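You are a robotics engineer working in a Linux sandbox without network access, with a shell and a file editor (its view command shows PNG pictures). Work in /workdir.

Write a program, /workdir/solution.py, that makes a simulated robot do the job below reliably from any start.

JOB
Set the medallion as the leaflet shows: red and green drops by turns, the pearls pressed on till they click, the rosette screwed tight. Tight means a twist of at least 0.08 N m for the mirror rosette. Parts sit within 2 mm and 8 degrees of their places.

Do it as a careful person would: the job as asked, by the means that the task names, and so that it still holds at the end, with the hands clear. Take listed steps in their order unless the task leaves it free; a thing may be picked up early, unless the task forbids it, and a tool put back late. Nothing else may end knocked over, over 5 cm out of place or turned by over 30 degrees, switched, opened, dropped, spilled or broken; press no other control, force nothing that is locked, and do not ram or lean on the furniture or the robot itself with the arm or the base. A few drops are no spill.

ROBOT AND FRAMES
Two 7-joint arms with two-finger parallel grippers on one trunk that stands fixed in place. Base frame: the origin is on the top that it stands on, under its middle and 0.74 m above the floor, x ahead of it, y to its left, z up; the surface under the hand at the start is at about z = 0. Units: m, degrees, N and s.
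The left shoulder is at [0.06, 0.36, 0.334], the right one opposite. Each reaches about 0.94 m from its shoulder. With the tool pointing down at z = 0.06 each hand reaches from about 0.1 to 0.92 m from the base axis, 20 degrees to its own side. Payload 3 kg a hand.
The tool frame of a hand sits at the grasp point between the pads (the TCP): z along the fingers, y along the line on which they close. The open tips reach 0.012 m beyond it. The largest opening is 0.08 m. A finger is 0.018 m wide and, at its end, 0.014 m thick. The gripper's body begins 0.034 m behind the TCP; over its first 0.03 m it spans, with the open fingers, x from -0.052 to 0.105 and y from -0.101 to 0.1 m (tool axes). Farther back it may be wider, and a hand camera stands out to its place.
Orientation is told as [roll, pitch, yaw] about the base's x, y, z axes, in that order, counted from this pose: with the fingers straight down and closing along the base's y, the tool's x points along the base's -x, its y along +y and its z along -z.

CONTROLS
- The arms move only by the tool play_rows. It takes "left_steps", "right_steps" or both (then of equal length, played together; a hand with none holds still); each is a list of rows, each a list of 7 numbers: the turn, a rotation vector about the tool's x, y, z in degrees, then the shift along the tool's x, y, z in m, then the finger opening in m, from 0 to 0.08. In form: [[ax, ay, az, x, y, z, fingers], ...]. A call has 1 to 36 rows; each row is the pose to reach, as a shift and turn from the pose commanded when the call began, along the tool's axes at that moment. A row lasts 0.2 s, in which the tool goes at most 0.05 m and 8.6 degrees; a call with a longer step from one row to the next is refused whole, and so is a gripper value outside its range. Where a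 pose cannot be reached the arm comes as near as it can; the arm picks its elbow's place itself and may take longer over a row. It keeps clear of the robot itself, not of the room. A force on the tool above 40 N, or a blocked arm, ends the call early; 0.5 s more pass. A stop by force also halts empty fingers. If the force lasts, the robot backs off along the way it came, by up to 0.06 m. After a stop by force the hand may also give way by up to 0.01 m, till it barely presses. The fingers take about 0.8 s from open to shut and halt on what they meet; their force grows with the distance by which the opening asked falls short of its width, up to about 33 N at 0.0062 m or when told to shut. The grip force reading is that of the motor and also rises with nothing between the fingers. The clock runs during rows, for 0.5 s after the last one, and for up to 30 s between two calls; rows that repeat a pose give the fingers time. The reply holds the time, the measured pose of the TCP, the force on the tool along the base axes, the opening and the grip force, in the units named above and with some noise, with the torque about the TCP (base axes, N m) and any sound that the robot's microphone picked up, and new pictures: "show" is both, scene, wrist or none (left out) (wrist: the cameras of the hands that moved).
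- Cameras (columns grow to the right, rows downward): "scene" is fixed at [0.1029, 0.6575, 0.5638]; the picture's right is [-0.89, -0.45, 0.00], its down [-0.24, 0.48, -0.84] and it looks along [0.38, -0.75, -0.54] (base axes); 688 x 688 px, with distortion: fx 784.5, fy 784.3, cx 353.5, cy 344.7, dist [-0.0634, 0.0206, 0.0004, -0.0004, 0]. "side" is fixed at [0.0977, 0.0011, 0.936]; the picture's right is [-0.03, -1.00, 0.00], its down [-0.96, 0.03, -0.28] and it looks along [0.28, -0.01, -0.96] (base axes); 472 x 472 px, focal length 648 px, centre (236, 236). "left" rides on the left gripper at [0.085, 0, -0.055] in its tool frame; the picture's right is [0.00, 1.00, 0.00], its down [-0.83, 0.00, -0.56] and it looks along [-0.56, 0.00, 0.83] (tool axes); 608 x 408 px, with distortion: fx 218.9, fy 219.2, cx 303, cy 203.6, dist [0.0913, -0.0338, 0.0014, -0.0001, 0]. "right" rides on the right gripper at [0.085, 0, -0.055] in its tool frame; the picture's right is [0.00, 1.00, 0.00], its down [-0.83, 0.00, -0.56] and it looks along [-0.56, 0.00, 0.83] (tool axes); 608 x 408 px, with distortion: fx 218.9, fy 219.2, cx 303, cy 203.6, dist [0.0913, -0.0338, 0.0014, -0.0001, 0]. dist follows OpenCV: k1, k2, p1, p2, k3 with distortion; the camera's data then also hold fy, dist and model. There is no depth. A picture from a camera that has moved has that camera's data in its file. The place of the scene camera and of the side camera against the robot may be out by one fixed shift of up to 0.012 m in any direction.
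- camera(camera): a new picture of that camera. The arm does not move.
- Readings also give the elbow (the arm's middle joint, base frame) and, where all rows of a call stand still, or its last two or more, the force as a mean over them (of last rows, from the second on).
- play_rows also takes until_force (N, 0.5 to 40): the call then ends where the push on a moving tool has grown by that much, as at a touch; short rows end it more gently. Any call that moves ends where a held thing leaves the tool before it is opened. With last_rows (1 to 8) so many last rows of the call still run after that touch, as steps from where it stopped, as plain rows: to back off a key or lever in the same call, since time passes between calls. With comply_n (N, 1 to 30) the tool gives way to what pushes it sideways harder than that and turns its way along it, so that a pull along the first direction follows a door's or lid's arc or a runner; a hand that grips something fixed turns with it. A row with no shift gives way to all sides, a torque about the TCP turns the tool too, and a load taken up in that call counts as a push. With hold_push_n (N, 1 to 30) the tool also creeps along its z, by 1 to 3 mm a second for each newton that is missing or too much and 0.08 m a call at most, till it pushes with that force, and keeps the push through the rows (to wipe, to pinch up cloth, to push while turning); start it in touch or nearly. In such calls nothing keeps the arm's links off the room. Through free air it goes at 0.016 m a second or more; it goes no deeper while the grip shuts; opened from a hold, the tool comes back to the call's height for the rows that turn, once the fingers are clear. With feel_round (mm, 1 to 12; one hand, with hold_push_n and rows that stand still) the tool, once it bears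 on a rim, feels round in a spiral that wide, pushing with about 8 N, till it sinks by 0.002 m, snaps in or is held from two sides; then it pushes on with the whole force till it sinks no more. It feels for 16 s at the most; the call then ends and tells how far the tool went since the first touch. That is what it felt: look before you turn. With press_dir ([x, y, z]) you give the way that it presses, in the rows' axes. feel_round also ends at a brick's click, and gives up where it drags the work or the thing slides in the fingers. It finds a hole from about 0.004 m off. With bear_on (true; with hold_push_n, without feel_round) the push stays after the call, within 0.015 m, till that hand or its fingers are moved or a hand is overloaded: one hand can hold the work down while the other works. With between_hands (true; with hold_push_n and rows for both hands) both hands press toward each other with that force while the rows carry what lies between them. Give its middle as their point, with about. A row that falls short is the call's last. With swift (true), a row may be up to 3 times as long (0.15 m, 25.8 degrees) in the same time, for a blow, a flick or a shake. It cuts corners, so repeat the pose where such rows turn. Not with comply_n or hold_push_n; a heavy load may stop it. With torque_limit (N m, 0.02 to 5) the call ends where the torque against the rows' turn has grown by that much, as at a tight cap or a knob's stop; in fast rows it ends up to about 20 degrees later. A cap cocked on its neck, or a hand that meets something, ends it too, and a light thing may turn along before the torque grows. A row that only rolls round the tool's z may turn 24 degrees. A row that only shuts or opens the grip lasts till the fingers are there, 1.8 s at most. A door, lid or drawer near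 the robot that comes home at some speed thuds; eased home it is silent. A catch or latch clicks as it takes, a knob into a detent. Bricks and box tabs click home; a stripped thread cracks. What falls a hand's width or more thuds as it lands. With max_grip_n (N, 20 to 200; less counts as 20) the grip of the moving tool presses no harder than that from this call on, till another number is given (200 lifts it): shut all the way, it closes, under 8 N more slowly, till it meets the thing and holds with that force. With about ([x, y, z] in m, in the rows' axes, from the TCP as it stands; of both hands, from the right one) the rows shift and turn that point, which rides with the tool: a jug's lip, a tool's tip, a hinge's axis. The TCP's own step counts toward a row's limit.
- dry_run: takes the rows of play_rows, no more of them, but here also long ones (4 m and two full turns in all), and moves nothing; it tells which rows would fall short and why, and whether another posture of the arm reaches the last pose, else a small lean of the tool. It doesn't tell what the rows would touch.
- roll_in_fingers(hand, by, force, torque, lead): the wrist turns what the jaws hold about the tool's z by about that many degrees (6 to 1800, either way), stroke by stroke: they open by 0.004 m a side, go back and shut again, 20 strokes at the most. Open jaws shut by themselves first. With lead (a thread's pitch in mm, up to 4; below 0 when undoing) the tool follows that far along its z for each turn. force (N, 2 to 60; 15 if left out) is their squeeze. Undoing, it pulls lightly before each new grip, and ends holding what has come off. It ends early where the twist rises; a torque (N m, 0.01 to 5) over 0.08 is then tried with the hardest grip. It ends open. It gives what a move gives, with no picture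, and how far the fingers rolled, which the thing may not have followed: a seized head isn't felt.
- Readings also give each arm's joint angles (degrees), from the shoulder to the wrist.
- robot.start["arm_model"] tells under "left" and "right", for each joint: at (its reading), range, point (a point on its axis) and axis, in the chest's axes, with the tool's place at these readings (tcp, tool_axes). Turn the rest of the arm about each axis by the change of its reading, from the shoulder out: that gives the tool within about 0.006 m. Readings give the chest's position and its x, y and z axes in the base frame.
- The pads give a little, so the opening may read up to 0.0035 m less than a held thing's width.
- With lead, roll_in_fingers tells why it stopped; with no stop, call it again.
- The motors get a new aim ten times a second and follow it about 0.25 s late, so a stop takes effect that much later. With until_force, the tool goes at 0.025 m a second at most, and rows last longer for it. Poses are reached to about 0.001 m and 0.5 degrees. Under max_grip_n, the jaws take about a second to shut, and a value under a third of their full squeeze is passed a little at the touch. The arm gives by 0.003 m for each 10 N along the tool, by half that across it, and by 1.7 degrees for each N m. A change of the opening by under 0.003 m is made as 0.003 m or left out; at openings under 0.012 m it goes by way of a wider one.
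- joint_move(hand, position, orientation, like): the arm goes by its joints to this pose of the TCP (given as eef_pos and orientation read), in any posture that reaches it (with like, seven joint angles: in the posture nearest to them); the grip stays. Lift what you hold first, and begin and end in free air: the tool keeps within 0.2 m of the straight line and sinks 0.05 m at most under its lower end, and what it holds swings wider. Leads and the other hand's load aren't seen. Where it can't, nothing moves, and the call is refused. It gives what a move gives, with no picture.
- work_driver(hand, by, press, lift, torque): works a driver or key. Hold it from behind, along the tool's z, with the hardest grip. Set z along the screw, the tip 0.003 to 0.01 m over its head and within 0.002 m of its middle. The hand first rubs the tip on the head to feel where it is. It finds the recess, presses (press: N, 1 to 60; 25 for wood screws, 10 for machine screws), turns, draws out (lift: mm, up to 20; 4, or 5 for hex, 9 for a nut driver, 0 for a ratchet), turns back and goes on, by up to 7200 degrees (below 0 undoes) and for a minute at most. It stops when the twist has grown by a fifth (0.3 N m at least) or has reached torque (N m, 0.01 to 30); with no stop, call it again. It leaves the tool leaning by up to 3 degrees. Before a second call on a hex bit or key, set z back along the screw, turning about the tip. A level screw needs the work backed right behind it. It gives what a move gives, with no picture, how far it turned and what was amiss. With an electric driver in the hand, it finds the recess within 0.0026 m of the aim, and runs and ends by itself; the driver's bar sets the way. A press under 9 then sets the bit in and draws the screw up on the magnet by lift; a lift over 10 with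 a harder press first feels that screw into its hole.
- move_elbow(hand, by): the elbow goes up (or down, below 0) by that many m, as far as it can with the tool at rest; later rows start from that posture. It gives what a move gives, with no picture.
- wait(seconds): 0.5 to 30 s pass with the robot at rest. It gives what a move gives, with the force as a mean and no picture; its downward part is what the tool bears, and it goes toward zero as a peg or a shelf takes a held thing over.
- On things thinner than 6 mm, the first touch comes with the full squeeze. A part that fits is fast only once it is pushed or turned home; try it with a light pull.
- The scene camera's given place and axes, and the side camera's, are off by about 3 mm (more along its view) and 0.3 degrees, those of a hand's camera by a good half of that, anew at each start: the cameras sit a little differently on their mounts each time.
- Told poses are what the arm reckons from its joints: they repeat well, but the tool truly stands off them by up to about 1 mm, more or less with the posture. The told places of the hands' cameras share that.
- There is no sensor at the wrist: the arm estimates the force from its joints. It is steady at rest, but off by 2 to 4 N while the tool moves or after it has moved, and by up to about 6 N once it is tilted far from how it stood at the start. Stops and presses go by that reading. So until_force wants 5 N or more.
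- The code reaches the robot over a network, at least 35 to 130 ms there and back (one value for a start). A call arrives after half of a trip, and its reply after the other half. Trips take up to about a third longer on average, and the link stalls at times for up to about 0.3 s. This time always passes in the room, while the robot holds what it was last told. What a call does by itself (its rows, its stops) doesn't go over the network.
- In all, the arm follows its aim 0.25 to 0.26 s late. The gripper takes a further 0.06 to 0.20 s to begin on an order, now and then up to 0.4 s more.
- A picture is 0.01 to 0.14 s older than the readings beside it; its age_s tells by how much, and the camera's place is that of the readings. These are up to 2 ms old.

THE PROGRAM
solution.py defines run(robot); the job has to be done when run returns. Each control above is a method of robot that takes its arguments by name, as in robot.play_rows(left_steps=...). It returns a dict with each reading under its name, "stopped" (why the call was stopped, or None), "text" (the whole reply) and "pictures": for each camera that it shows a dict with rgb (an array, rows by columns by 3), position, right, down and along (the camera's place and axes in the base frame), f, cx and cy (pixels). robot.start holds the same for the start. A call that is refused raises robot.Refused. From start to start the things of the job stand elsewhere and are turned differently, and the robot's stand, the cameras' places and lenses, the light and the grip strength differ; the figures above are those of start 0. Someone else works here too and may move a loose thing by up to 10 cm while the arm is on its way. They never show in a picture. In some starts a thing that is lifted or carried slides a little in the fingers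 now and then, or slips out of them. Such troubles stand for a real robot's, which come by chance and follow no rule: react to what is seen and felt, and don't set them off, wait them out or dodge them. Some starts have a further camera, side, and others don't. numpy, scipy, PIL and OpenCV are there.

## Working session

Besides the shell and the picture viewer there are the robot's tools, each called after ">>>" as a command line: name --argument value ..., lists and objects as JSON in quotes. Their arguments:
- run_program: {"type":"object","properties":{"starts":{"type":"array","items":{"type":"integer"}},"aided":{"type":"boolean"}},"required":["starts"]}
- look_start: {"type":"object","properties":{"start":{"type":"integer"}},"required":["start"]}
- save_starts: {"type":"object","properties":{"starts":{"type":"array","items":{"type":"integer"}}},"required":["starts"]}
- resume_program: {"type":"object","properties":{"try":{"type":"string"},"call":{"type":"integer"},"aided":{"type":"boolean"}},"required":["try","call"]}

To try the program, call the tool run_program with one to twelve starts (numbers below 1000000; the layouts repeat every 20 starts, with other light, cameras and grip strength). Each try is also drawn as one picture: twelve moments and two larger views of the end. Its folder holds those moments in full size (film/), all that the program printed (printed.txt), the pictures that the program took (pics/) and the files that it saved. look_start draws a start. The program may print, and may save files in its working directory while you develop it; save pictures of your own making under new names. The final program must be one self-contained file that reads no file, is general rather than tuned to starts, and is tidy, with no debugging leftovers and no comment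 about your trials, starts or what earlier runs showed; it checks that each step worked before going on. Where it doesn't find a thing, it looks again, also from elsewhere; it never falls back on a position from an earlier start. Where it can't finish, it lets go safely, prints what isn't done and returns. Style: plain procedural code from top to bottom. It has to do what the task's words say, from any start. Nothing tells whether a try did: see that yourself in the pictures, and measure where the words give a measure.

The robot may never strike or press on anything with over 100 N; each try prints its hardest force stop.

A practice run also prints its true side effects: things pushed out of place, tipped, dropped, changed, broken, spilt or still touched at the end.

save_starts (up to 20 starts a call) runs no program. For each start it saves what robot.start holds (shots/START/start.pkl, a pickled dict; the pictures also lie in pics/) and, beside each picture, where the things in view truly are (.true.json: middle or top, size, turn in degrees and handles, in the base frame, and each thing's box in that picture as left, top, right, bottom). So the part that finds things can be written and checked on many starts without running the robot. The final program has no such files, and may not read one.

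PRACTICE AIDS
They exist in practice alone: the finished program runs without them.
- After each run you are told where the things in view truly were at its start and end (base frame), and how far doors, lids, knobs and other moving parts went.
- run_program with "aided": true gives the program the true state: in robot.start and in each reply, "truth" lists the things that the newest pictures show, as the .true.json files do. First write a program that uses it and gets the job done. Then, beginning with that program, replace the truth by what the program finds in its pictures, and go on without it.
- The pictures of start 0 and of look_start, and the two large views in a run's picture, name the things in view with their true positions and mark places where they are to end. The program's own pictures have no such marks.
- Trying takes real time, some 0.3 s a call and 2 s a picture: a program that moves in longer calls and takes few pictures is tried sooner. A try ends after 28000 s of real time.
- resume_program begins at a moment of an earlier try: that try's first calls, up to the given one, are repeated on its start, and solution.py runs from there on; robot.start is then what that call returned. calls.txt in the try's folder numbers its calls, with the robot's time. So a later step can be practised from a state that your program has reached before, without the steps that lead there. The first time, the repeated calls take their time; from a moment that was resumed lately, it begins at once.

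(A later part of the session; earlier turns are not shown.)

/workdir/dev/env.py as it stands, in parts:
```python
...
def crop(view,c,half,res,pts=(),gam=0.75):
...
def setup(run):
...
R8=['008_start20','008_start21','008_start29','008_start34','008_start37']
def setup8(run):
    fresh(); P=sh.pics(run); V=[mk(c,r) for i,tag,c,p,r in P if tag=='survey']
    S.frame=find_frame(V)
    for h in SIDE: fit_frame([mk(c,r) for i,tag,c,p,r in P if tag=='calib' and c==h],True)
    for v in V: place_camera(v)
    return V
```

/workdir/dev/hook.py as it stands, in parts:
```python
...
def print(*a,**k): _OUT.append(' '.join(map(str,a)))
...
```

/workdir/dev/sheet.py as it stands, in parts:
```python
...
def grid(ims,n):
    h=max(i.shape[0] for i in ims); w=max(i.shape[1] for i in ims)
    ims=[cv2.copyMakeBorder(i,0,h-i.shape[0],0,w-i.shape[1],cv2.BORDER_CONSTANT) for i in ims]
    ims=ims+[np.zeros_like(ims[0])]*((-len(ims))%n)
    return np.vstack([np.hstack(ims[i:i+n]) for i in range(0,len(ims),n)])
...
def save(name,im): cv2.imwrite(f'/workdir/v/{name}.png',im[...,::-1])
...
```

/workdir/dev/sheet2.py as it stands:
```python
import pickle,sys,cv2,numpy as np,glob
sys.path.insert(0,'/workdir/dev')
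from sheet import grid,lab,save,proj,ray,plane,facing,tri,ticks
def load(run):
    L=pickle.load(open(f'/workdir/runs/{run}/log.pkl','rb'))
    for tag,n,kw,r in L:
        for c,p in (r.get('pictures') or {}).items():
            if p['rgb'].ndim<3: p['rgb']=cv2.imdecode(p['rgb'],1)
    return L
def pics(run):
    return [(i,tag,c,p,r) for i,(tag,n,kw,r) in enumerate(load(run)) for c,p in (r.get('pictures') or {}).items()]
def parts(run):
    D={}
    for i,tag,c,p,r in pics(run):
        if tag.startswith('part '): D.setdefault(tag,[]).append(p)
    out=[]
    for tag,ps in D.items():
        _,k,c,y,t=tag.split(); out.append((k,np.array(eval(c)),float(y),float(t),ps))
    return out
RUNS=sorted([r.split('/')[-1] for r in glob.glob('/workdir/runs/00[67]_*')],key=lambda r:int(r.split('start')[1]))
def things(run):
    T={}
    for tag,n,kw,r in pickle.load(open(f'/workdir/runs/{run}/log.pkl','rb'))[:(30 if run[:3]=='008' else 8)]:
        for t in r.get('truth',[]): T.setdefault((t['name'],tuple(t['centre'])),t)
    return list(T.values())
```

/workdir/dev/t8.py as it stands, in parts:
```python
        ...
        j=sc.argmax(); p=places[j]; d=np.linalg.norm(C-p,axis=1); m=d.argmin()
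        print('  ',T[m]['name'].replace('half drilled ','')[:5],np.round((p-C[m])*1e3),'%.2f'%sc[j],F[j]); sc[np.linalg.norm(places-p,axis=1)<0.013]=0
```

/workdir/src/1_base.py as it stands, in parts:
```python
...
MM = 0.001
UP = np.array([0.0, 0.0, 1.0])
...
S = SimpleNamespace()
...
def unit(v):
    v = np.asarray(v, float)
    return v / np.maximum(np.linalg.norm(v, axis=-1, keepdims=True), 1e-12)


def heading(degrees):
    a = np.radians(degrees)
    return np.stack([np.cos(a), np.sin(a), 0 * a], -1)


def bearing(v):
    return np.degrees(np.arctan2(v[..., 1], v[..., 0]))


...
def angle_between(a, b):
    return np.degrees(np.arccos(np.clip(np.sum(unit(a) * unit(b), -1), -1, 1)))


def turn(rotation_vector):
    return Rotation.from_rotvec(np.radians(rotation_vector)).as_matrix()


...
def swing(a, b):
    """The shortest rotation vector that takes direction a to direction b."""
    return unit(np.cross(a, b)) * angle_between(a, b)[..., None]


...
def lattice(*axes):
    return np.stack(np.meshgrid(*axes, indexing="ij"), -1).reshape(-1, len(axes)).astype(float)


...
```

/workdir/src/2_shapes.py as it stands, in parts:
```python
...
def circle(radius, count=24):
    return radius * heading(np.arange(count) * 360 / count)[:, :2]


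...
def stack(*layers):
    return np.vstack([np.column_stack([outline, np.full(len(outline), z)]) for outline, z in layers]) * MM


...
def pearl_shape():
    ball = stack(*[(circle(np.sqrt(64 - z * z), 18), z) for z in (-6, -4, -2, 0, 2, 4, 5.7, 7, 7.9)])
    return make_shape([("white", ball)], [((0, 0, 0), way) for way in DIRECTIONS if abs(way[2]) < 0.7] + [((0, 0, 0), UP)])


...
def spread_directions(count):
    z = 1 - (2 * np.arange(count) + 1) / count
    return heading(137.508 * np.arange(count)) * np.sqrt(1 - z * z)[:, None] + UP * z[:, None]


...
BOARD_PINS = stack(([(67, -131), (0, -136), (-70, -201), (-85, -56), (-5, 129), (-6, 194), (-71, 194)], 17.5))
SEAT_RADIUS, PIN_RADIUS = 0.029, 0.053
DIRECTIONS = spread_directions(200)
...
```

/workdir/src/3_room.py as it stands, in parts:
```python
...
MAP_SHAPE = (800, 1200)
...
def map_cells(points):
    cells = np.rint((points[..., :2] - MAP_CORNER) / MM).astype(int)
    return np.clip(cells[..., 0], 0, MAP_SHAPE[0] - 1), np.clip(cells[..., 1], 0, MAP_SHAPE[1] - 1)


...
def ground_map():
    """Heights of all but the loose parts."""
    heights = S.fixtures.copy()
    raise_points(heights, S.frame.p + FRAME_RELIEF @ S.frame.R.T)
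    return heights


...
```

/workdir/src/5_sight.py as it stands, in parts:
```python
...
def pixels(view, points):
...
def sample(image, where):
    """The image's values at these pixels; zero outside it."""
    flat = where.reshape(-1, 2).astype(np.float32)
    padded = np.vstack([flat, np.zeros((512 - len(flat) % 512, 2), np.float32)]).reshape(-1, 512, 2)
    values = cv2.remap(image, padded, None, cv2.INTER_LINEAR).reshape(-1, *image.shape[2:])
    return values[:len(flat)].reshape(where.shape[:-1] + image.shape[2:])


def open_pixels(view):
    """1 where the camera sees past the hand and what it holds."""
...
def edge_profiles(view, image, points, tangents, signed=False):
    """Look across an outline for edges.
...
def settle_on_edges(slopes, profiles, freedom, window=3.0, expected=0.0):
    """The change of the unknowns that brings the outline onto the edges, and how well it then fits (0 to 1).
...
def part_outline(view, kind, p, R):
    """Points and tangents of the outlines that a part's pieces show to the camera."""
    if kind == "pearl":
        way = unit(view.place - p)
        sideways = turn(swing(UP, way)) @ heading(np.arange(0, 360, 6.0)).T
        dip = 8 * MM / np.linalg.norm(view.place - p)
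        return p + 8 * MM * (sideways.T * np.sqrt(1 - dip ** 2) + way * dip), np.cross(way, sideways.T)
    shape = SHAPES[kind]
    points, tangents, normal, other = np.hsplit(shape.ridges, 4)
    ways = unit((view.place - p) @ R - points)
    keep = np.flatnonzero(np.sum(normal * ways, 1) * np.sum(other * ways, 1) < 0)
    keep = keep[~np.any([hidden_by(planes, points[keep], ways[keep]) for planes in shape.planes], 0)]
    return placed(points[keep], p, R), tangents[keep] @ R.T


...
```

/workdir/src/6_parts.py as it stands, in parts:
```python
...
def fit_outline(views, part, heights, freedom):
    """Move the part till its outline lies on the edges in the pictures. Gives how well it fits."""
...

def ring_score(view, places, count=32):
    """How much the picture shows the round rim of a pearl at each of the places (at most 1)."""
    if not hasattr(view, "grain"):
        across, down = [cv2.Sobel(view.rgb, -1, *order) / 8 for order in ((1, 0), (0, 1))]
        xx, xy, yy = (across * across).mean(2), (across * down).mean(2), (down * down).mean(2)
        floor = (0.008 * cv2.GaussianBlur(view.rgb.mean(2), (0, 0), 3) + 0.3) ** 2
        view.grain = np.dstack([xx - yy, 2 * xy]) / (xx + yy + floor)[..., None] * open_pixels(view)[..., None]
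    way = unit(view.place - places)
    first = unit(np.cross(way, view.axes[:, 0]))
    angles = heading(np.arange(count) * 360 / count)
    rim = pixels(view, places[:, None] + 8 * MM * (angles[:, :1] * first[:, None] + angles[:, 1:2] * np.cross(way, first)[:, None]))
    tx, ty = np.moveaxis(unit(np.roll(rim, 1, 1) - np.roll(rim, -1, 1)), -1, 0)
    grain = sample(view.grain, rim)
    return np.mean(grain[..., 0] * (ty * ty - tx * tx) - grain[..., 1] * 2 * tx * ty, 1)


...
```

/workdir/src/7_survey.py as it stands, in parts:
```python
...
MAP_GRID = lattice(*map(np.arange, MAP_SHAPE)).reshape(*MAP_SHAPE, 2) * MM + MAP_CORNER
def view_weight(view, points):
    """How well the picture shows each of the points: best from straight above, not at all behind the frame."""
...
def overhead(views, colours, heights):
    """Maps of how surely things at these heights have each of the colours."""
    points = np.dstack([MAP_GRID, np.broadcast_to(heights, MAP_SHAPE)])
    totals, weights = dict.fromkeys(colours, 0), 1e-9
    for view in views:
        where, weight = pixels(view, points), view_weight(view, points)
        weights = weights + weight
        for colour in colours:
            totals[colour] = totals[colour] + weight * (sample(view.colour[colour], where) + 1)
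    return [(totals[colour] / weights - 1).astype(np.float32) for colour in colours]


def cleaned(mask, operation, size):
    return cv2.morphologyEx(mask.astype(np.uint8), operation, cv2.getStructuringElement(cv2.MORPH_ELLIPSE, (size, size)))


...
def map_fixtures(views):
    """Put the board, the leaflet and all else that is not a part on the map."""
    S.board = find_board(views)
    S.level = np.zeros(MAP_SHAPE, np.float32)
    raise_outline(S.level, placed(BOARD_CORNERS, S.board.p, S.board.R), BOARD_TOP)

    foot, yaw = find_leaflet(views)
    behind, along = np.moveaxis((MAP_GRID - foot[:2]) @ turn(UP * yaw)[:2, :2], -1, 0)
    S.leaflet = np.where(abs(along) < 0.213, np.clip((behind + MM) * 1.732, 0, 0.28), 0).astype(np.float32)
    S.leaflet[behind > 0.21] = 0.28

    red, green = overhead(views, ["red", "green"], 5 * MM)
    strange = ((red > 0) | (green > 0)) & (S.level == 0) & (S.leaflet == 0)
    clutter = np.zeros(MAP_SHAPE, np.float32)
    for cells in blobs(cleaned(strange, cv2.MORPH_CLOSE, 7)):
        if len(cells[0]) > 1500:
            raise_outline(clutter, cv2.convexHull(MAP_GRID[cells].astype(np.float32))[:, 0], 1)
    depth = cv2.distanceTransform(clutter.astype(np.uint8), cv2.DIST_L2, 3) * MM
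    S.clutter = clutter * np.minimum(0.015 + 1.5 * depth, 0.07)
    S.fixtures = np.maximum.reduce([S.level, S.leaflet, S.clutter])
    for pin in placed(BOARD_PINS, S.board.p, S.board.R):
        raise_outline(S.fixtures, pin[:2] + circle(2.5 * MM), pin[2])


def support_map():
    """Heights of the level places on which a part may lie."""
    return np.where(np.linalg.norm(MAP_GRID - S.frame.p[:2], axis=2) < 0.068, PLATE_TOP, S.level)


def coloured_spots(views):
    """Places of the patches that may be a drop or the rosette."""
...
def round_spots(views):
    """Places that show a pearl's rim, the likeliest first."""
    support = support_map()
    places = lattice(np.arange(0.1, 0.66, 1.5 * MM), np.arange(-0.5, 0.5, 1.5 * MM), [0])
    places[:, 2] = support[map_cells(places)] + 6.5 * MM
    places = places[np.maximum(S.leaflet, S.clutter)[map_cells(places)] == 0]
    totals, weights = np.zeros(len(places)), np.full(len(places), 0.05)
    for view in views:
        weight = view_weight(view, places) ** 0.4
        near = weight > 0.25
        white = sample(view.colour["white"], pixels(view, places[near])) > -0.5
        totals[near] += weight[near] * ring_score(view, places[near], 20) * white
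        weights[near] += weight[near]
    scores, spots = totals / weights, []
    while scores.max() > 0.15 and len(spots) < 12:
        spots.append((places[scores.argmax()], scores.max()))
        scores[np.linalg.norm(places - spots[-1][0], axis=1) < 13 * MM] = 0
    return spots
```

```bash
cd /workdir; python - <<'E'
s=open('src/6_parts.py').read()
a=s.index("def ring_score")
s=s[:a]+'''def about(view, places, offsets):
    """The pixels at these offsets (mm), square to the line of sight, from each of the places."""
    way = unit(view.place - places)
    first = unit(np.cross(way, view.axes[:, 0]))
    return pixels(view, places[:, None] + MM * (offsets[:, :1] * first[:, None] + offsets[:, 1:] * np.cross(way, first)[:, None]))


def ring_score(view, places, count=32):
    """How much the picture shows the round rim of a pearl at each of the places (at most 1)."""
    if not hasattr(view, "grain"):
        across, down = [cv2.Sobel(view.rgb, -1, *order) / 8 for order in ((1, 0), (0, 1))]
        xx, xy, yy = (across * across).mean(2), (across * down).mean(2), (down * down).mean(2)
        floor = (0.008 * cv2.GaussianBlur(view.rgb.mean(2), (0, 0), 3) + 0.3) ** 2
        view.grain = np.dstack([xx - yy, 2 * xy]) / (xx + yy + floor)[..., None] * open_pixels(view)[..., None]
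    rim = about(view, places, circle(8, count))
    tx, ty = np.moveaxis(unit(np.roll(rim, 1, 1) - np.roll(rim, -1, 1)), -1, 0)
    grain = sample(view.grain, rim)
    return np.mean(grain[..., 0] * (ty * ty - tx * tx) - grain[..., 1] * 2 * tx * ty, 1)


def pearl_score(views, places, weights):
    """How much the pictures show a round, white, glinting thing at each of the places (at most 1)."""
    totals = np.zeros((4, len(places)))
    for view, weight in zip(views, weights):
        near = weight > 0
        light = np.log(view.rgb.mean(2) + 6)
        inside = about(view, places[near], np.vstack([circle(1.2, 3), circle(3.2, 8), circle(5.3, 13)]))
        shine = sample(light, inside)
        glint = shine.max(1) - sample(light, about(view, places[near], circle(7.6, 24))).max(1)
        white = sample(view.colour["white"], inside).mean(1)
        bright = shine.mean(1) - np.percentile(light, 80)
        totals[:, near] += weight[near] * np.array([ring_score(view, places[near], 24), np.minimum(glint, 0.3), white, bright])
    ring, glint, white, bright = totals / (np.sum(weights, 0) + 0.05)
    return np.maximum(ring + 0.1, 0) * np.maximum(glint + 0.02, 0) * 3 * (white > 0) * (bright > -0.9)


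def search_pearl(views, near):
    places = near + lattice(np.arange(-12, 12.1, 1), np.arange(-12, 12.1, 1), [0]) * MM
    places[:, 2] = support_map()[map_cells(places)] + 6.5 * MM
    scores = pearl_score(views, places, np.ones((len(views), len(places))))
    places = places[scores.argmax()] + lattice(*[np.arange(-2, 2.1, 0.5)] * 2, [-1, 0, 1, 2]) * MM
    rings = np.mean([ring_score(view, places) for view in views], 0)
    return SimpleNamespace(kind="pearl", p=places[rings.argmax()], R=np.eye(3), score=scores.max(), ring=rings.max())
'''
open('src/6_parts.py','w').write(s)
s=open('src/7_survey.py').read()
a=s.index("    totals, weights = np.zeros(len(places))")
s=s[:a]+'''    weights = np.array([view_weight(view, places) ** 0.4 for view in views])
    scores, spots = pearl_score(views, places, weights * (weights > 0.25)), []
    while scores.max() > 0.04 and len(spots) < 12:
        spots.append((places[scores.argmax()], scores.max()))
        scores[np.linalg.norm(places - spots[-1][0], axis=1) < 14 * MM] = 0
    return spots
'''
a=s.index('    red, green = overhead(views, ["red", "green"], 5 * MM)'); b=s.index("    S.fixtures = np.maximum.reduce")
s=s[:a]+'''    red, green = overhead(views, ["red", "green"], 5 * MM)
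    strange = ((red > 0) | (green > 0) | (red == -2)) & (S.level == 0) & (S.leaflet == 0) & (abs(MAP_GRID[..., 0] - 0.4) < 0.25)
    outlines = cv2.findContours(cleaned(strange, cv2.MORPH_CLOSE, 7), cv2.RETR_EXTERNAL, cv2.CHAIN_APPROX_SIMPLE)[0]
    large = cv2.drawContours(np.zeros(MAP_SHAPE, np.uint8), [o for o in outlines if cv2.contourArea(o) > 1500], -1, 1, cv2.FILLED)
    depth = cv2.distanceTransform(cleaned(large, cv2.MORPH_CLOSE, 41), cv2.DIST_L2, 3) * MM
    S.clutter = np.minimum(0.015 + 1.5 * depth, 0.07) * (depth > 0)
'''+s[b:]
s=s.replace('''    """Maps of how surely things at these heights have each of the colours."""''','''    """Maps of how surely things at these heights have each of the colours; -2 where no picture tells."""''')
s=s.replace('''where) + 1)
    return [(totals[colour] / weights - 1)''','''where) + 2)
    return [(totals[colour] / weights - 2)''').replace("dict.fromkeys(colours, 0), 1e-9","dict.fromkeys(colours, 0), 1e-12")
open('src/7_survey.py','w').write(s)
s=open('dev/env.py').read()
s=s.replace("    D={}\n","    S.level=S.fixtures.copy(); D={}\n")
open('dev/env.py','w').write(s)
E
cd dev; cat > t7.py <<'E'
from env import *
for run in R8:
    V=setup8(run); map_fixtures(V); T=sh.things(run); C=np.array([t['centre'] for t in T])
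    t=time.time(); a=coloured_spots(V); t1=time.time(); b=round_spots(V); print(run,t1-t,time.time()-t1,len(T))
    def nm(p):
        k=np.linalg.norm(C-p,axis=1).argmin(); return T[k]['name'].replace('half drilled ','')[:5]+'%d'%(np.linalg.norm(C[k]-p)*1e3)
    print('  ',[nm(p) for p in a]); print('  ',[nm(p)+' %.2f'%s for p,s in b])
tr=[];fa=[]
for run in sh.RUNS:
    for k,c,y,t,V6 in setup(run):
        V=V6[:3]
        if k=='pearl':
            q=search_pearl(V,c+S.rng.normal(0,2e-3,3)); e=(q.p-c)*1e3
            if c[2]<0.012 or q.score<0.5: print(run[4:],c*1e3,t,e,'%.2f %.2f'%(q.score,q.ring))
        for a in (0,120,240) if k=='pearl' else (0,):
            q=search_pearl(V,c+heading(a)*0.026*(k=='pearl')); fa.append((round(q.score,2),round(float(q.ring),2),k))
print(sorted(fa)[-12:])
E
python t7.py
```

```text
008_start20 0.9516336917877197 2.200761318206787 20
   ['red d2', 'red d3', 'red d5', 'green2', 'green1', 'green3', 'mirro7', 'red d242', 'red d13']
   ['pearl1 0.97', 'pearl1 0.97', 'pearl1 0.95', 'pearl1 0.95', 'pearl2 0.20', 'pearl2 0.17', 'red d38 0.09', 'red d36 0.07', 'red d27 0.06', 'mirro26 0.05']
008_start21 0.8538751602172852 2.0920181274414062 19
   ['red d1', 'red d10', 'red d6', 'green3', 'green4', 'green2', 'mirro8']
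   ['pearl0 0.96', 'pearl1 0.95', 'pearl1 0.89', 'pearl2 0.44', 'pearl0 0.23', 'reel 54 0.15', 'pearl0 0.15', 'reel 60 0.13', 'pearl14 0.10', 'mirro40 0.07', 'green11 0.06', 'mirro21 0.05']
008_start29 0.8420464992523193 2.1197681427001953 20
   ['red d2', 'red d1', 'red d3', 'green1', 'green1', 'green7', 'mirro4']
   ['pearl0 0.96', 'pearl1 0.95', 'pearl1 0.86', 'pearl0 0.81', 'pearl0 0.39', 'pearl0 0.22', 'reel 56 0.11', 'reel 62 0.09', 'green58 0.05']
008_start34 0.7907042503356934 2.276521921157837 19
   ['red d2', 'red d1', 'red d4', 'green3', 'green3', 'green2', 'mirro5']
   ['pearl1 0.98', 'pearl0 0.98', 'pearl0 0.97', 'pearl2 0.41', 'reel 57 0.26', 'pearl2 0.24', 'pearl0 0.20', 'reel 60 0.17']
008_start37 0.7737839221954346 2.0927884578704834 20
   ['red d2', 'red d3', 'red d1', 'green2', 'green2', 'medal54', 'mirro15', 'green2']
   ['pearl1 0.98', 'pearl1 0.97', 'pearl0 0.92', 'pearl0 0.81', 'pearl2 0.46', 'pearl0 0.22', 'reel 57 0.07', 'pearl17 0.06', 'green46 0.05']
start0 [228. -76.   7.] 82.0 [-0.29  0.43 -0.5 ] 0.42 0.48
start0 [296. 238.   7.] 0.0 [ 0.04  0.41 -1.5 ] 0.62 0.72
start1 [ 283. -240.    7.] 0.0 [ 0.32 -0.41 -1.5 ] 0.60 0.68
start1 [215. 219.   7.] 0.0 [ 0.08 -0.07 -1.5 ] 0.66 0.76
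start3 [ 247. -290.    7.] 0.0 [ 0.19  0.24 -1.5 ] 0.46 0.49
start3 [ 219. -120.    7.] 0.0 [-0.31  0.06 -1.5 ] 0.36 0.47
start3 [193. 197.   7.] 73.0 [-0.92  0.99 -1.5 ] 0.64 0.69
start6 [ 239. -205.    7.] 0.0 [ 0.42  0.29 -1.5 ] 0.46 0.53
start7 [ 216. -254.    7.] 0.0 [-0.49 -0.24 -1.5 ] 0.56 0.61
start8 [242. -90.  17.] 0.0 [-1.18 -0.17 -0.5 ] 0.27 0.42
start8 [227. 148.   7.] 0.0 [-0.56  0.07 -1.5 ] 0.46 0.66
start9 [ 289. -306.    7.] 0.0 [0.5  1.27 1.5 ] 0.36 0.29
start9 [217. -63.   7.] 143.0 [ 1.89 -1.02 -0.5 ] 0.28 0.52
start11 [ 310. -292.    7.] 0.0 [-0.35  0.52 -1.5 ] 0.63 0.71
start11 [200. -78.   7.] 73.0 [-0.78 -0.36 -0.5 ] 0.39 0.55
start12 [ 268. -288.    7.] 0.0 [-0.86 -0.22 -1.5 ] 0.54 0.67
start12 [201. 199.   7.] 143.0 [-0.8   1.53  1.5 ] 0.38 0.55
start14 [ 283. -199.    7.] 0.0 [ 0.44  0.03 -1.5 ] 0.58 0.59
start14 [222.  14.   7.] 0.0 [-0.1   0.17 -1.5 ] 0.41 0.49
start14 [295. 326.   7.] 119.0 [ 0.06  0.13 -0.5 ] 0.61 0.67
start17 [ 243. -110.   17.] 0.0 [-0.45  0.28 -1.5 ] 0.43 0.64
start17 [294. 212.   7.] 0.0 [-2.71  1.43  1.5 ] 0.54 0.50
start18 [ 315. -294.    7.] 73.0 [ 0.55  0.67 -1.5 ] 0.57 0.61
start18 [240. -73.  17.] 0.0 [-1.39 -0.45  1.5 ] 0.11 0.31
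[(np.float64(0.02), 0.18, 'pearl'), (np.float64(0.02), 0.19, 'green'), (np.float64(0.02), 0.21, 'pearl'), (np.float64(0.02), 0.23, 'rosette'), (np.float64(0.03), 0.05, 'pearl'), (np.float64(0.04), 0.26, 'pearl'), (np.float64(0.05), 0.06, 'pearl'), (np.float64(0.07), 0.16, 'rosette'), (np.float64(0.09), 0.25, 'rosette'), (np.float64(0.14), 0.23, 'rosette'), (np.float64(0.17), 0.18, 'green'), (np.float64(0.4), 0.44, 'pearl')]
```

```bash
cd /workdir/dev; cat > t7.py <<'E'
from env import *
ims=[]
for run in ['006_start8','006_start9','007_start12','007_start17','007_start18','007_start3','007_start14','006_start0']:
    for k,c,y,t,V6 in setup(run):
        V=V6[:3]
        if k=='pearl':
            q=search_pearl(V,c+S.rng.normal(0,2e-3,3)); e=(q.p-c)*1e3
            if abs(e[:2]).max()>1.1 or q.score<0.3 or t>3:
                ims+=[sh.lab(crop(v,c,0.02,0.0002,[(part_outline(v,'pearl',q.p,q.R)[0][::4],(255,0,255))],gam=1),f'{run[9:]} t{t} {q.score:.2f} {ring_score(v,q.p[None])[0]:.2f}') for v in V]
sh.save('a',sh.grid(ims,6))
E
python t7.py
```

```text
(no output)
```

View /workdir/v/a.png

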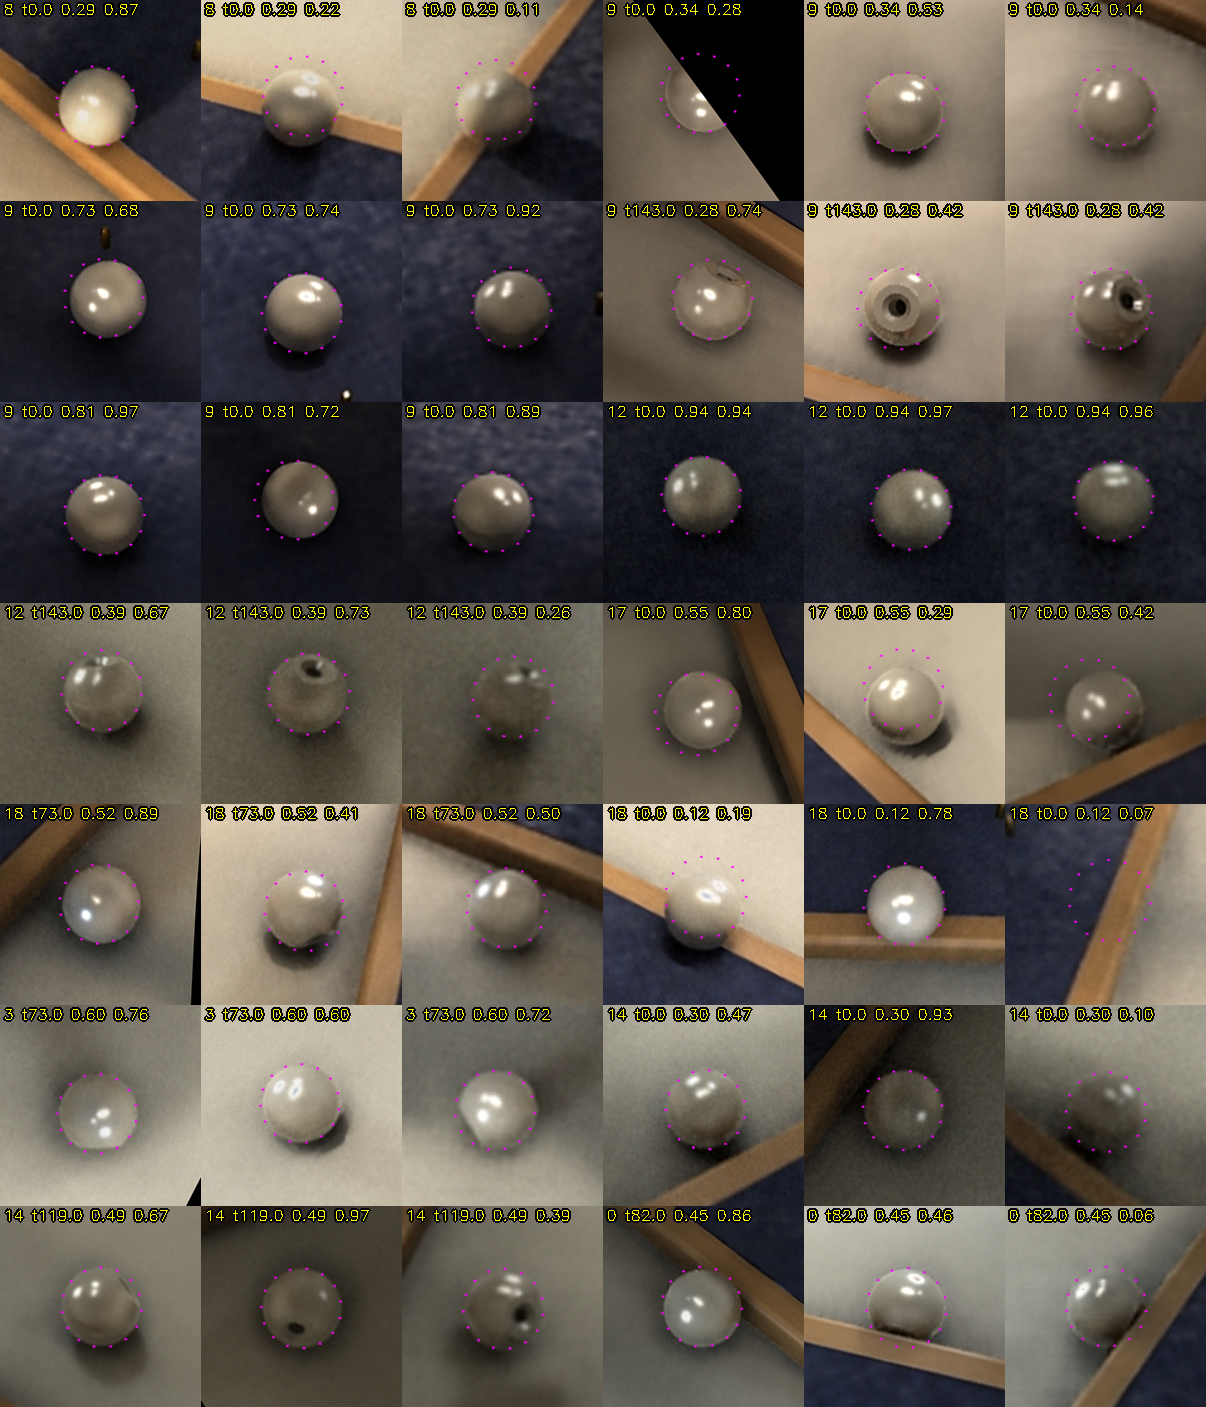

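```bash
cd /workdir/dev; cat > t7.py <<'E'
from env import *
E=[]
for run in sh.RUNS:
    for k,c,y,t,V6 in setup(run):
        if k!='pearl' or c[2]<0.012 or c[0]<0.25: continue
        V=V6[:3]; q=search_pearl(V,c); r=0
        for it in range(3):
            J=[];P=[]
            for v in V:
                X,T=part_outline(v,'pearl',q.p,q.R); n=unit(X-q.p); X=X+n*r
                a,pr=edge_profiles(v,v.rgb,X,T); J.append(np.c_[a,(a*n).sum(1)]); P.append(pr)
            ch,ql=settle_on_edges(np.vstack(J),np.vstack(P),[.005]*4,2); q.p=q.p+ch[:3]; r+=ch[3]
        E.append([*(q.p-c)[:2]*1e3,q.p[2]*1e3,8+r*1e3,ql])
E=np.array(E); print(len(E),E.mean(0),E.std(0),E.min(0),E.max(0))
print([t for t in sh.things(run) if 'pearl' in t['name']][0])
E
python t7.py
```

```text
45 [-0.01  0.16 15.6   7.73  0.85] [0.57 0.44 0.31 0.04 0.05] [-0.91 -0.61 15.    7.66  0.64] [ 2.05  1.86 16.56  7.82  0.88]
{'name': 'half drilled pearl', 'centre': [0.403, 0.143, 0.017], 'size': [0.016, 0.016, 0.014], 'yaw': -178.0, 'tilt': 0, 'foot_top_z': [0.01, 0.024]}
```

```bash
cd /workdir; python - <<'E'
s=open('src/6_parts.py').read()
s=s.replace("circle(8, count)","circle(PEARL_RADIUS / MM, count)").replace("circle(7.6, 24)","circle(7.4, 24)").replace("[-1, 0, 1, 2]","[-1.5, -0.75, 0, 0.75, 1.5]").replace("+ 6.5 * MM","+ 6 * MM")
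open('src/6_parts.py','w').write(s)
s=open('src/7_survey.py').read()
s=s.replace("+ 6.5 * MM","+ 6 * MM")
open('src/7_survey.py','w').write(s)
s=open('src/5_sight.py').read()
s=s.replace("dip = 8 * MM /","dip = PEARL_RADIUS /").replace("p + 8 * MM * (sideways","p + PEARL_RADIUS * (sideways")
open('src/5_sight.py','w').write(s)
s=open('src/2_shapes.py').read()
s=s.replace("SEAT_RADIUS, PIN_RADIUS = 0.029, 0.053","SEAT_RADIUS, PIN_RADIUS, PEARL_RADIUS = 0.029, 0.053, 0.00775")
s=s.replace("np.sqrt(64 - z * z), 18), z) for z in (-6, -4, -2, 0, 2, 4, 5.7, 7, 7.9)","np.sqrt(62 - z * z), 18), z) for z in (-5.7, -4, -2, 0, 2, 4, 5.7, 7, 7.8)")
open('src/2_shapes.py','w').write(s)
E
cd dev; cat > t7.py <<'E'
from env import *
for run in sh.RUNS:
    for k,c,y,t,V6 in setup(run):
        if k!='pearl' or (c[2]>0.012 and c[0]>0.25): continue
        for V in (V6[:3],V6[3:]):
            if not V: continue
            q=search_pearl(V,c+S.rng.normal(0,2e-3,3)); e=(q.p-c)*1e3; ql=fit_outline(V,q,ground_map(),[.002]*3+[1e-6]*3)
            print(run[4:],c*1e3,t,e,(q.p-c)*1e3,'%.2f %.2f %.2f'%(q.score,q.ring,ql),np.array([ring_score(v,q.p[None])[0] for v in V]))
E
python t7.py
```

```text
start0 [228. -76.   7.] 82.0 [-0.25  0.24 -0.25] [ 0.    0.25 -1.04] 0.54 0.51 0.74 [0.96 0.33 0.04]
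start0 [228. -76.   7.] 82.0 [-0.29 -0.07 -0.25] [-0.27  0.07 -0.59] 0.35 0.53 0.73 [0.6  0.96 0.02]
start0 [296. 238.   7.] 0.0 [ 0.11  0.39 -1.  ] [ 0.15  0.26 -1.23] 0.62 0.73 0.69 [0.86 0.66 0.73]
start1 [ 283. -240.    7.] 0.0 [ 0.47 -0.25 -1.  ] [ 0.36 -0.36 -1.64] 0.75 0.71 0.77 [0.57 0.97 0.55]
start1 [241. -82.  17.] 0.0 [ 0.35  0.06 -1.75] [ 0.22  0.07 -1.59] 0.72 0.74 0.78 [0.4  0.97 0.86]
start1 [215. 219.   7.] 0.0 [ 0.04 -0.09 -1.  ] [-0.09  0.09 -1.4 ] 0.82 0.81 0.81 [0.94 0.71 0.85]
start3 [ 247. -290.    7.] 0.0 [ 0.32  0.09 -1.75] [ 0.15  0.17 -1.69] 0.49 0.51 0.75 [0.46 0.6  0.55]
start3 [ 219. -120.    7.] 0.0 [ 0.23  0.17 -2.5 ] [ 0.09  0.49 -2.8 ] 0.46 0.66 0.78 [0.84 0.58 0.57]
start3 [193. 197.   7.] 73.0 [-0.69  0.69 -1.  ] [-0.78  0.76 -1.06] 0.70 0.72 0.74 [0.8  0.66 0.77]
start3 [193. 197.   7.] 73.0 [-0.84  0.58 -0.25] [-0.95  0.69 -0.77] 0.39 0.82 0.83 [0.95 0.94 0.58]
start6 [ 239. -205.    7.] 0.0 [-0.02  0.08 -1.75] [ 0.23  0.35 -1.87] 0.52 0.65 0.77 [0.92 0.59 0.53]
start7 [ 216. -254.    7.] 0.0 [-0.42 -0.07 -1.75] [-0.09 -0.17 -1.7 ] 0.56 0.67 0.78 [0.96 0.53 0.59]
start7 [ 246. -107.   17.] 0.0 [ 0.19  0.24 -1.75] [-0.11  0.09 -1.86] 0.60 0.68 0.77 [0.98 0.5  0.51]
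start8 [242. -90.  17.] 0.0 [-0.51 -0.02 -2.5 ] [-0.26  0.29 -2.73] 0.29 0.51 0.64 [0.97 0.41 0.1 ]
start8 [227. 148.   7.] 0.0 [-0.31  0.06 -1.75] [-0.02 -0.11 -1.94] 0.51 0.76 0.79 [0.94 0.61 0.7 ]
start9 [ 289. -306.    7.] 0.0 [ 1.37 -0.08 -2.5 ] [ 1.88  0.09 -1.79] 0.36 0.32 0.63 [0.37 0.67 0.07]
start9 [217. -63.   7.] 143.0 [ 0.1  -0.37 -2.5 ] [ 1.5  -0.77 -0.99] 0.26 0.46 0.64 [0.68 0.36 0.45]
start9 [217. -63.   7.] 143.0 [ 1.58 -0.51 -1.  ] [ 1.27 -2.08 -0.76] 0.23 0.54 0.60 [0.13 0.93 0.24]
start11 [ 310. -292.    7.] 0.0 [-0.08  0.29 -1.  ] [-0.12  0.2  -1.53] 0.65 0.75 0.80 [0.96 0.65 0.66]
start11 [200. -78.   7.] 73.0 [-0.61 -0.37 -1.  ] [-0.68 -0.4  -0.77] 0.47 0.59 0.71 [0.69 0.57 0.62]
start11 [200. -78.   7.] 73.0 [-0.37 -0.84 -1.  ] [-0.44 -1.04 -0.97] 0.37 0.65 0.77 [0.65 0.93 0.41]
start12 [ 268. -288.    7.] 0.0 [-0.99 -0.34 -1.75] [-1.08 -0.36 -1.82] 0.62 0.71 0.81 [0.72 0.69 0.71]
start12 [247. -99.  17.] 0.0 [-0.83 -0.36 -1.  ] [-1.12 -0.32 -1.56] 0.58 0.71 0.76 [0.99 0.57 0.54]
start12 [201. 199.   7.] 143.0 [-1.41  2.1   0.5 ] [-0.93  1.75  0.63] 0.38 0.58 0.69 [0.79 0.83 0.26]
start12 [201. 199.   7.] 143.0 [-5.99  2.26 -2.5 ] [-5.69  2.68 -7.33] 0.40 0.38 0.63 [0.43 0.38 0.18]
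start14 [ 283. -199.    7.] 0.0 [ 0.36  0.18 -1.  ] [ 0.47  0.2  -1.35] 0.61 0.70 0.76 [0.96 0.63 0.38]
start14 [222.  14.   7.] 0.0 [ 0.1  0.  -1. ] [ 0.19  0.11 -1.71] 0.37 0.54 0.75 [0.46 0.94 0.22]
start14 [295. 326.   7.] 119.0 [-0.27  0.24 -0.25] [-0.06  0.25 -0.73] 0.47 0.70 0.70 [0.66 0.98 0.41]
start14 [295. 326.   7.] 119.0 [-0.56  1.76 -2.5 ] [ 0.53  0.48 -0.37] 0.45 0.40 0.68 [0.89 0.57 0.4 ]
start17 [ 243. -110.   17.] 0.0 [ 0.09  0.49 -1.75] [-0.23  0.37 -1.73] 0.53 0.71 0.81 [0.98 0.58 0.56]
start17 [294. 212.   7.] 0.0 [-0.57  0.15 -1.75] [-0.37  0.28 -1.77] 0.70 0.69 0.74 [0.96 0.63 0.46]
start18 [ 315. -294.    7.] 73.0 [ 0.53  0.5  -1.  ] [ 0.63  0.27 -1.16] 0.58 0.66 0.74 [0.96 0.4  0.55]
start18 [ 315. -294.    7.] 73.0 [ 1.32  0.83 -1.  ] [ 1.24  0.47 -1.16] 0.53 0.61 0.71 [0.43 0.9  0.51]
start18 [240. -73.  17.] 0.0 [-0.8   0.01  0.5 ] [-1.01 -0.3   1.35] 0.13 0.39 0.58 [ 0.2   0.93 -0.01]
```

```bash
cd /workdir; cat >> src/6_parts.py <<'E'


def hole_direction(views, p):
    """Where a pearl's hole points, by its dark mouth and by the flat round it, and how plainly that shows."""
    holes, evidence = spread_directions(800), 0
    for view in views:
        way = unit(view.place - p)
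        facing = holes @ way
        light = np.log(view.rgb.mean(2) + 6)
        outward, sideways = unit(holes - facing[:, None] * way), unit(np.cross(way, holes))
        mouth = p + holes * 5 * MM
        around = np.stack([mouth + 3.3 * MM * (a * sideways + b * np.cross(holes, sideways)) for a, b in circle(1, 8)])
        dark = np.sort(sample(light, pixels(view, around)), 0)[1] - sample(light, pixels(view, mouth))
        evidence = evidence + np.clip(2 * facing - 0.6, 0, 1) * np.clip(dark * 3 - 0.4, -0.5, 1.5)

        slant = np.arcsin(abs(facing))
        cut = PEARL_RADIUS * np.cos(np.maximum(np.radians(42) - slant, 0))
        along = np.arange(-4, 4.1)[:, None, None] * MM
        chord = p + outward * cut[:, None] + sideways * along
        arc = p + outward * np.sqrt(PEARL_RADIUS ** 2 - along ** 2) + sideways * along
        gain = edge_along(view, pixels(view, chord), 0).mean(0) - edge_along(view, pixels(view, arc), 0).mean(0)
        evidence = evidence + np.clip((PEARL_RADIUS - cut) / MM - 0.4, 0, 1) * (gain - 0.15)
    return holes[evidence.argmax()], evidence.max()
E
python - <<'E'
s=open('/workdir/src/6_parts.py').read()
a=s.index("def ring_score"); b=s.index("def pearl_score")
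s=s[:a]+'''def edge_along(view, curves, axis):
    """How much (-1 to 1) the picture's edges run along these curves of pixels."""
    if not hasattr(view, "grain"):
        across, down = [cv2.Sobel(view.rgb, -1, *order) / 8 for order in ((1, 0), (0, 1))]
        xx, xy, yy = (across * across).mean(2), (across * down).mean(2), (down * down).mean(2)
        floor = (0.008 * cv2.GaussianBlur(view.rgb.mean(2), (0, 0), 3) + 0.3) ** 2
        view.grain = np.dstack([xx - yy, 2 * xy]) / (xx + yy + floor)[..., None] * open_pixels(view)[..., None]
    tx, ty = np.moveaxis(unit(np.gradient(curves, axis=axis)), -1, 0)
    grain = sample(view.grain, curves)
    return grain[..., 0] * (ty * ty - tx * tx) - grain[..., 1] * 2 * tx * ty


def ring_score(view, places, count=32):
    """How much the picture shows the round rim of a pearl at each of the places (at most 1)."""
    return edge_along(view, about(view, places, circle(PEARL_RADIUS / MM, count)), 1).mean(1)


'''+s[b:]
open('/workdir/src/6_parts.py','w').write(s)
E
cd dev; cat > t7.py <<'E'
from env import *
up=[];ims=[]
for run in sh.RUNS:
    for k,c,y,t,V6 in setup(run):
        if k!='pearl': continue
        for V in (V6[:3],V6[3:],V6):
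            if not V or (len(V6)==3 and V is V6): continue
            q=search_pearl(V,c); fit_outline(V,q,ground_map(),[.002]*3+[1e-6]*3); d,e=hole_direction(V,q.p)
            if t>3:
                print(run[4:],len(V),t,'tilt %.0f az %.0f e %.2f'%(angle_between(-d,UP),bearing(d),e),(q.p-c)*1e3)
                if len(V)==6:
                    rim=q.p+d*0.0057+stack((circle(5.2,12),0))@turn(swing(UP,d)).T
                    ims+=[crop(v,c,0.015,0.0002,[(rim,(255,0,255) if d@(v.place-c)>0 else (0,0,255))],gam=0.8) for v in V]
            else: up.append((round(e,2),int(c[2]*1e3),int(angle_between(-d,UP))))
print(sorted(up)[-10:],len(up)); sh.save('a',sh.grid(ims,6))
E
python t7.py
```

```text
start0 3 82.0 tilt 58 az -0 e 0.57 [ 0.03  0.28 -1.07]
start0 3 82.0 tilt 55 az 8 e 0.58 [-0.28  0.08 -0.58]
start0 6 82.0 tilt 58 az -0 e 0.89 [-0.17  0.07 -0.73]
start3 3 73.0 tilt 61 az -93 e 0.17 [-0.78  0.77 -1.07]
start3 3 73.0 tilt 87 az 101 e 0.00 [-0.95  0.7  -0.78]
start3 6 73.0 tilt 57 az 157 e 0.12 [-0.86  0.78 -0.98]
start9 3 143.0 tilt 132 az 14 e 2.55 [ 0.23 -0.41 -2.33]
start9 3 143.0 tilt 141 az -2 e 3.28 [ 1.28 -2.09 -0.78]
start9 6 143.0 tilt 149 az 3 e 5.51 [ 1.55 -0.86 -1.2 ]
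start11 3 73.0 tilt 56 az -150 e 0.47 [-0.68 -0.4  -0.76]
start11 3 73.0 tilt 100 az -67 e 0.47 [-0.43 -1.04 -0.97]
start11 6 73.0 tilt 56 az -150 e 0.48 [-0.58 -0.7  -0.8 ]
start12 3 143.0 tilt 141 az 136 e 0.69 [-0.93  1.75  0.63]
start12 3 143.0 tilt 105 az 107 e 0.88 [-5.76  2.74 -7.33]
start12 6 143.0 tilt 141 az 136 e 0.42 [-1.01  1.99  0.12]
start14 3 119.0 tilt 123 az 49 e 2.63 [-0.06  0.26 -0.72]
start14 3 119.0 tilt 104 az 42 e 0.05 [ 0.52  0.47 -0.38]
start14 6 119.0 tilt 125 az 61 e 2.47 [ 0.28  0.37 -0.34]
start18 3 73.0 tilt 69 az 62 e 0.65 [ 0.62  0.27 -1.16]
start18 3 73.0 tilt 73 az 34 e 0.83 [ 1.23  0.47 -1.13]
start18 6 73.0 tilt 61 az 45 e 1.21 [ 0.83  0.37 -1.22]
[(np.float64(0.03), 7, 86), (np.float64(0.07), 7, 73), (np.float64(0.08), 7, 51), (np.float64(0.09), 17, 69), (np.float64(0.13), 17, 46), (np.float64(0.14), 7, 40), (np.float64(0.15), 17, 73), (np.float64(0.37), 17, 79), (np.float64(0.57), 17, 69), (np.float64(0.81), 17, 53)] 65
```

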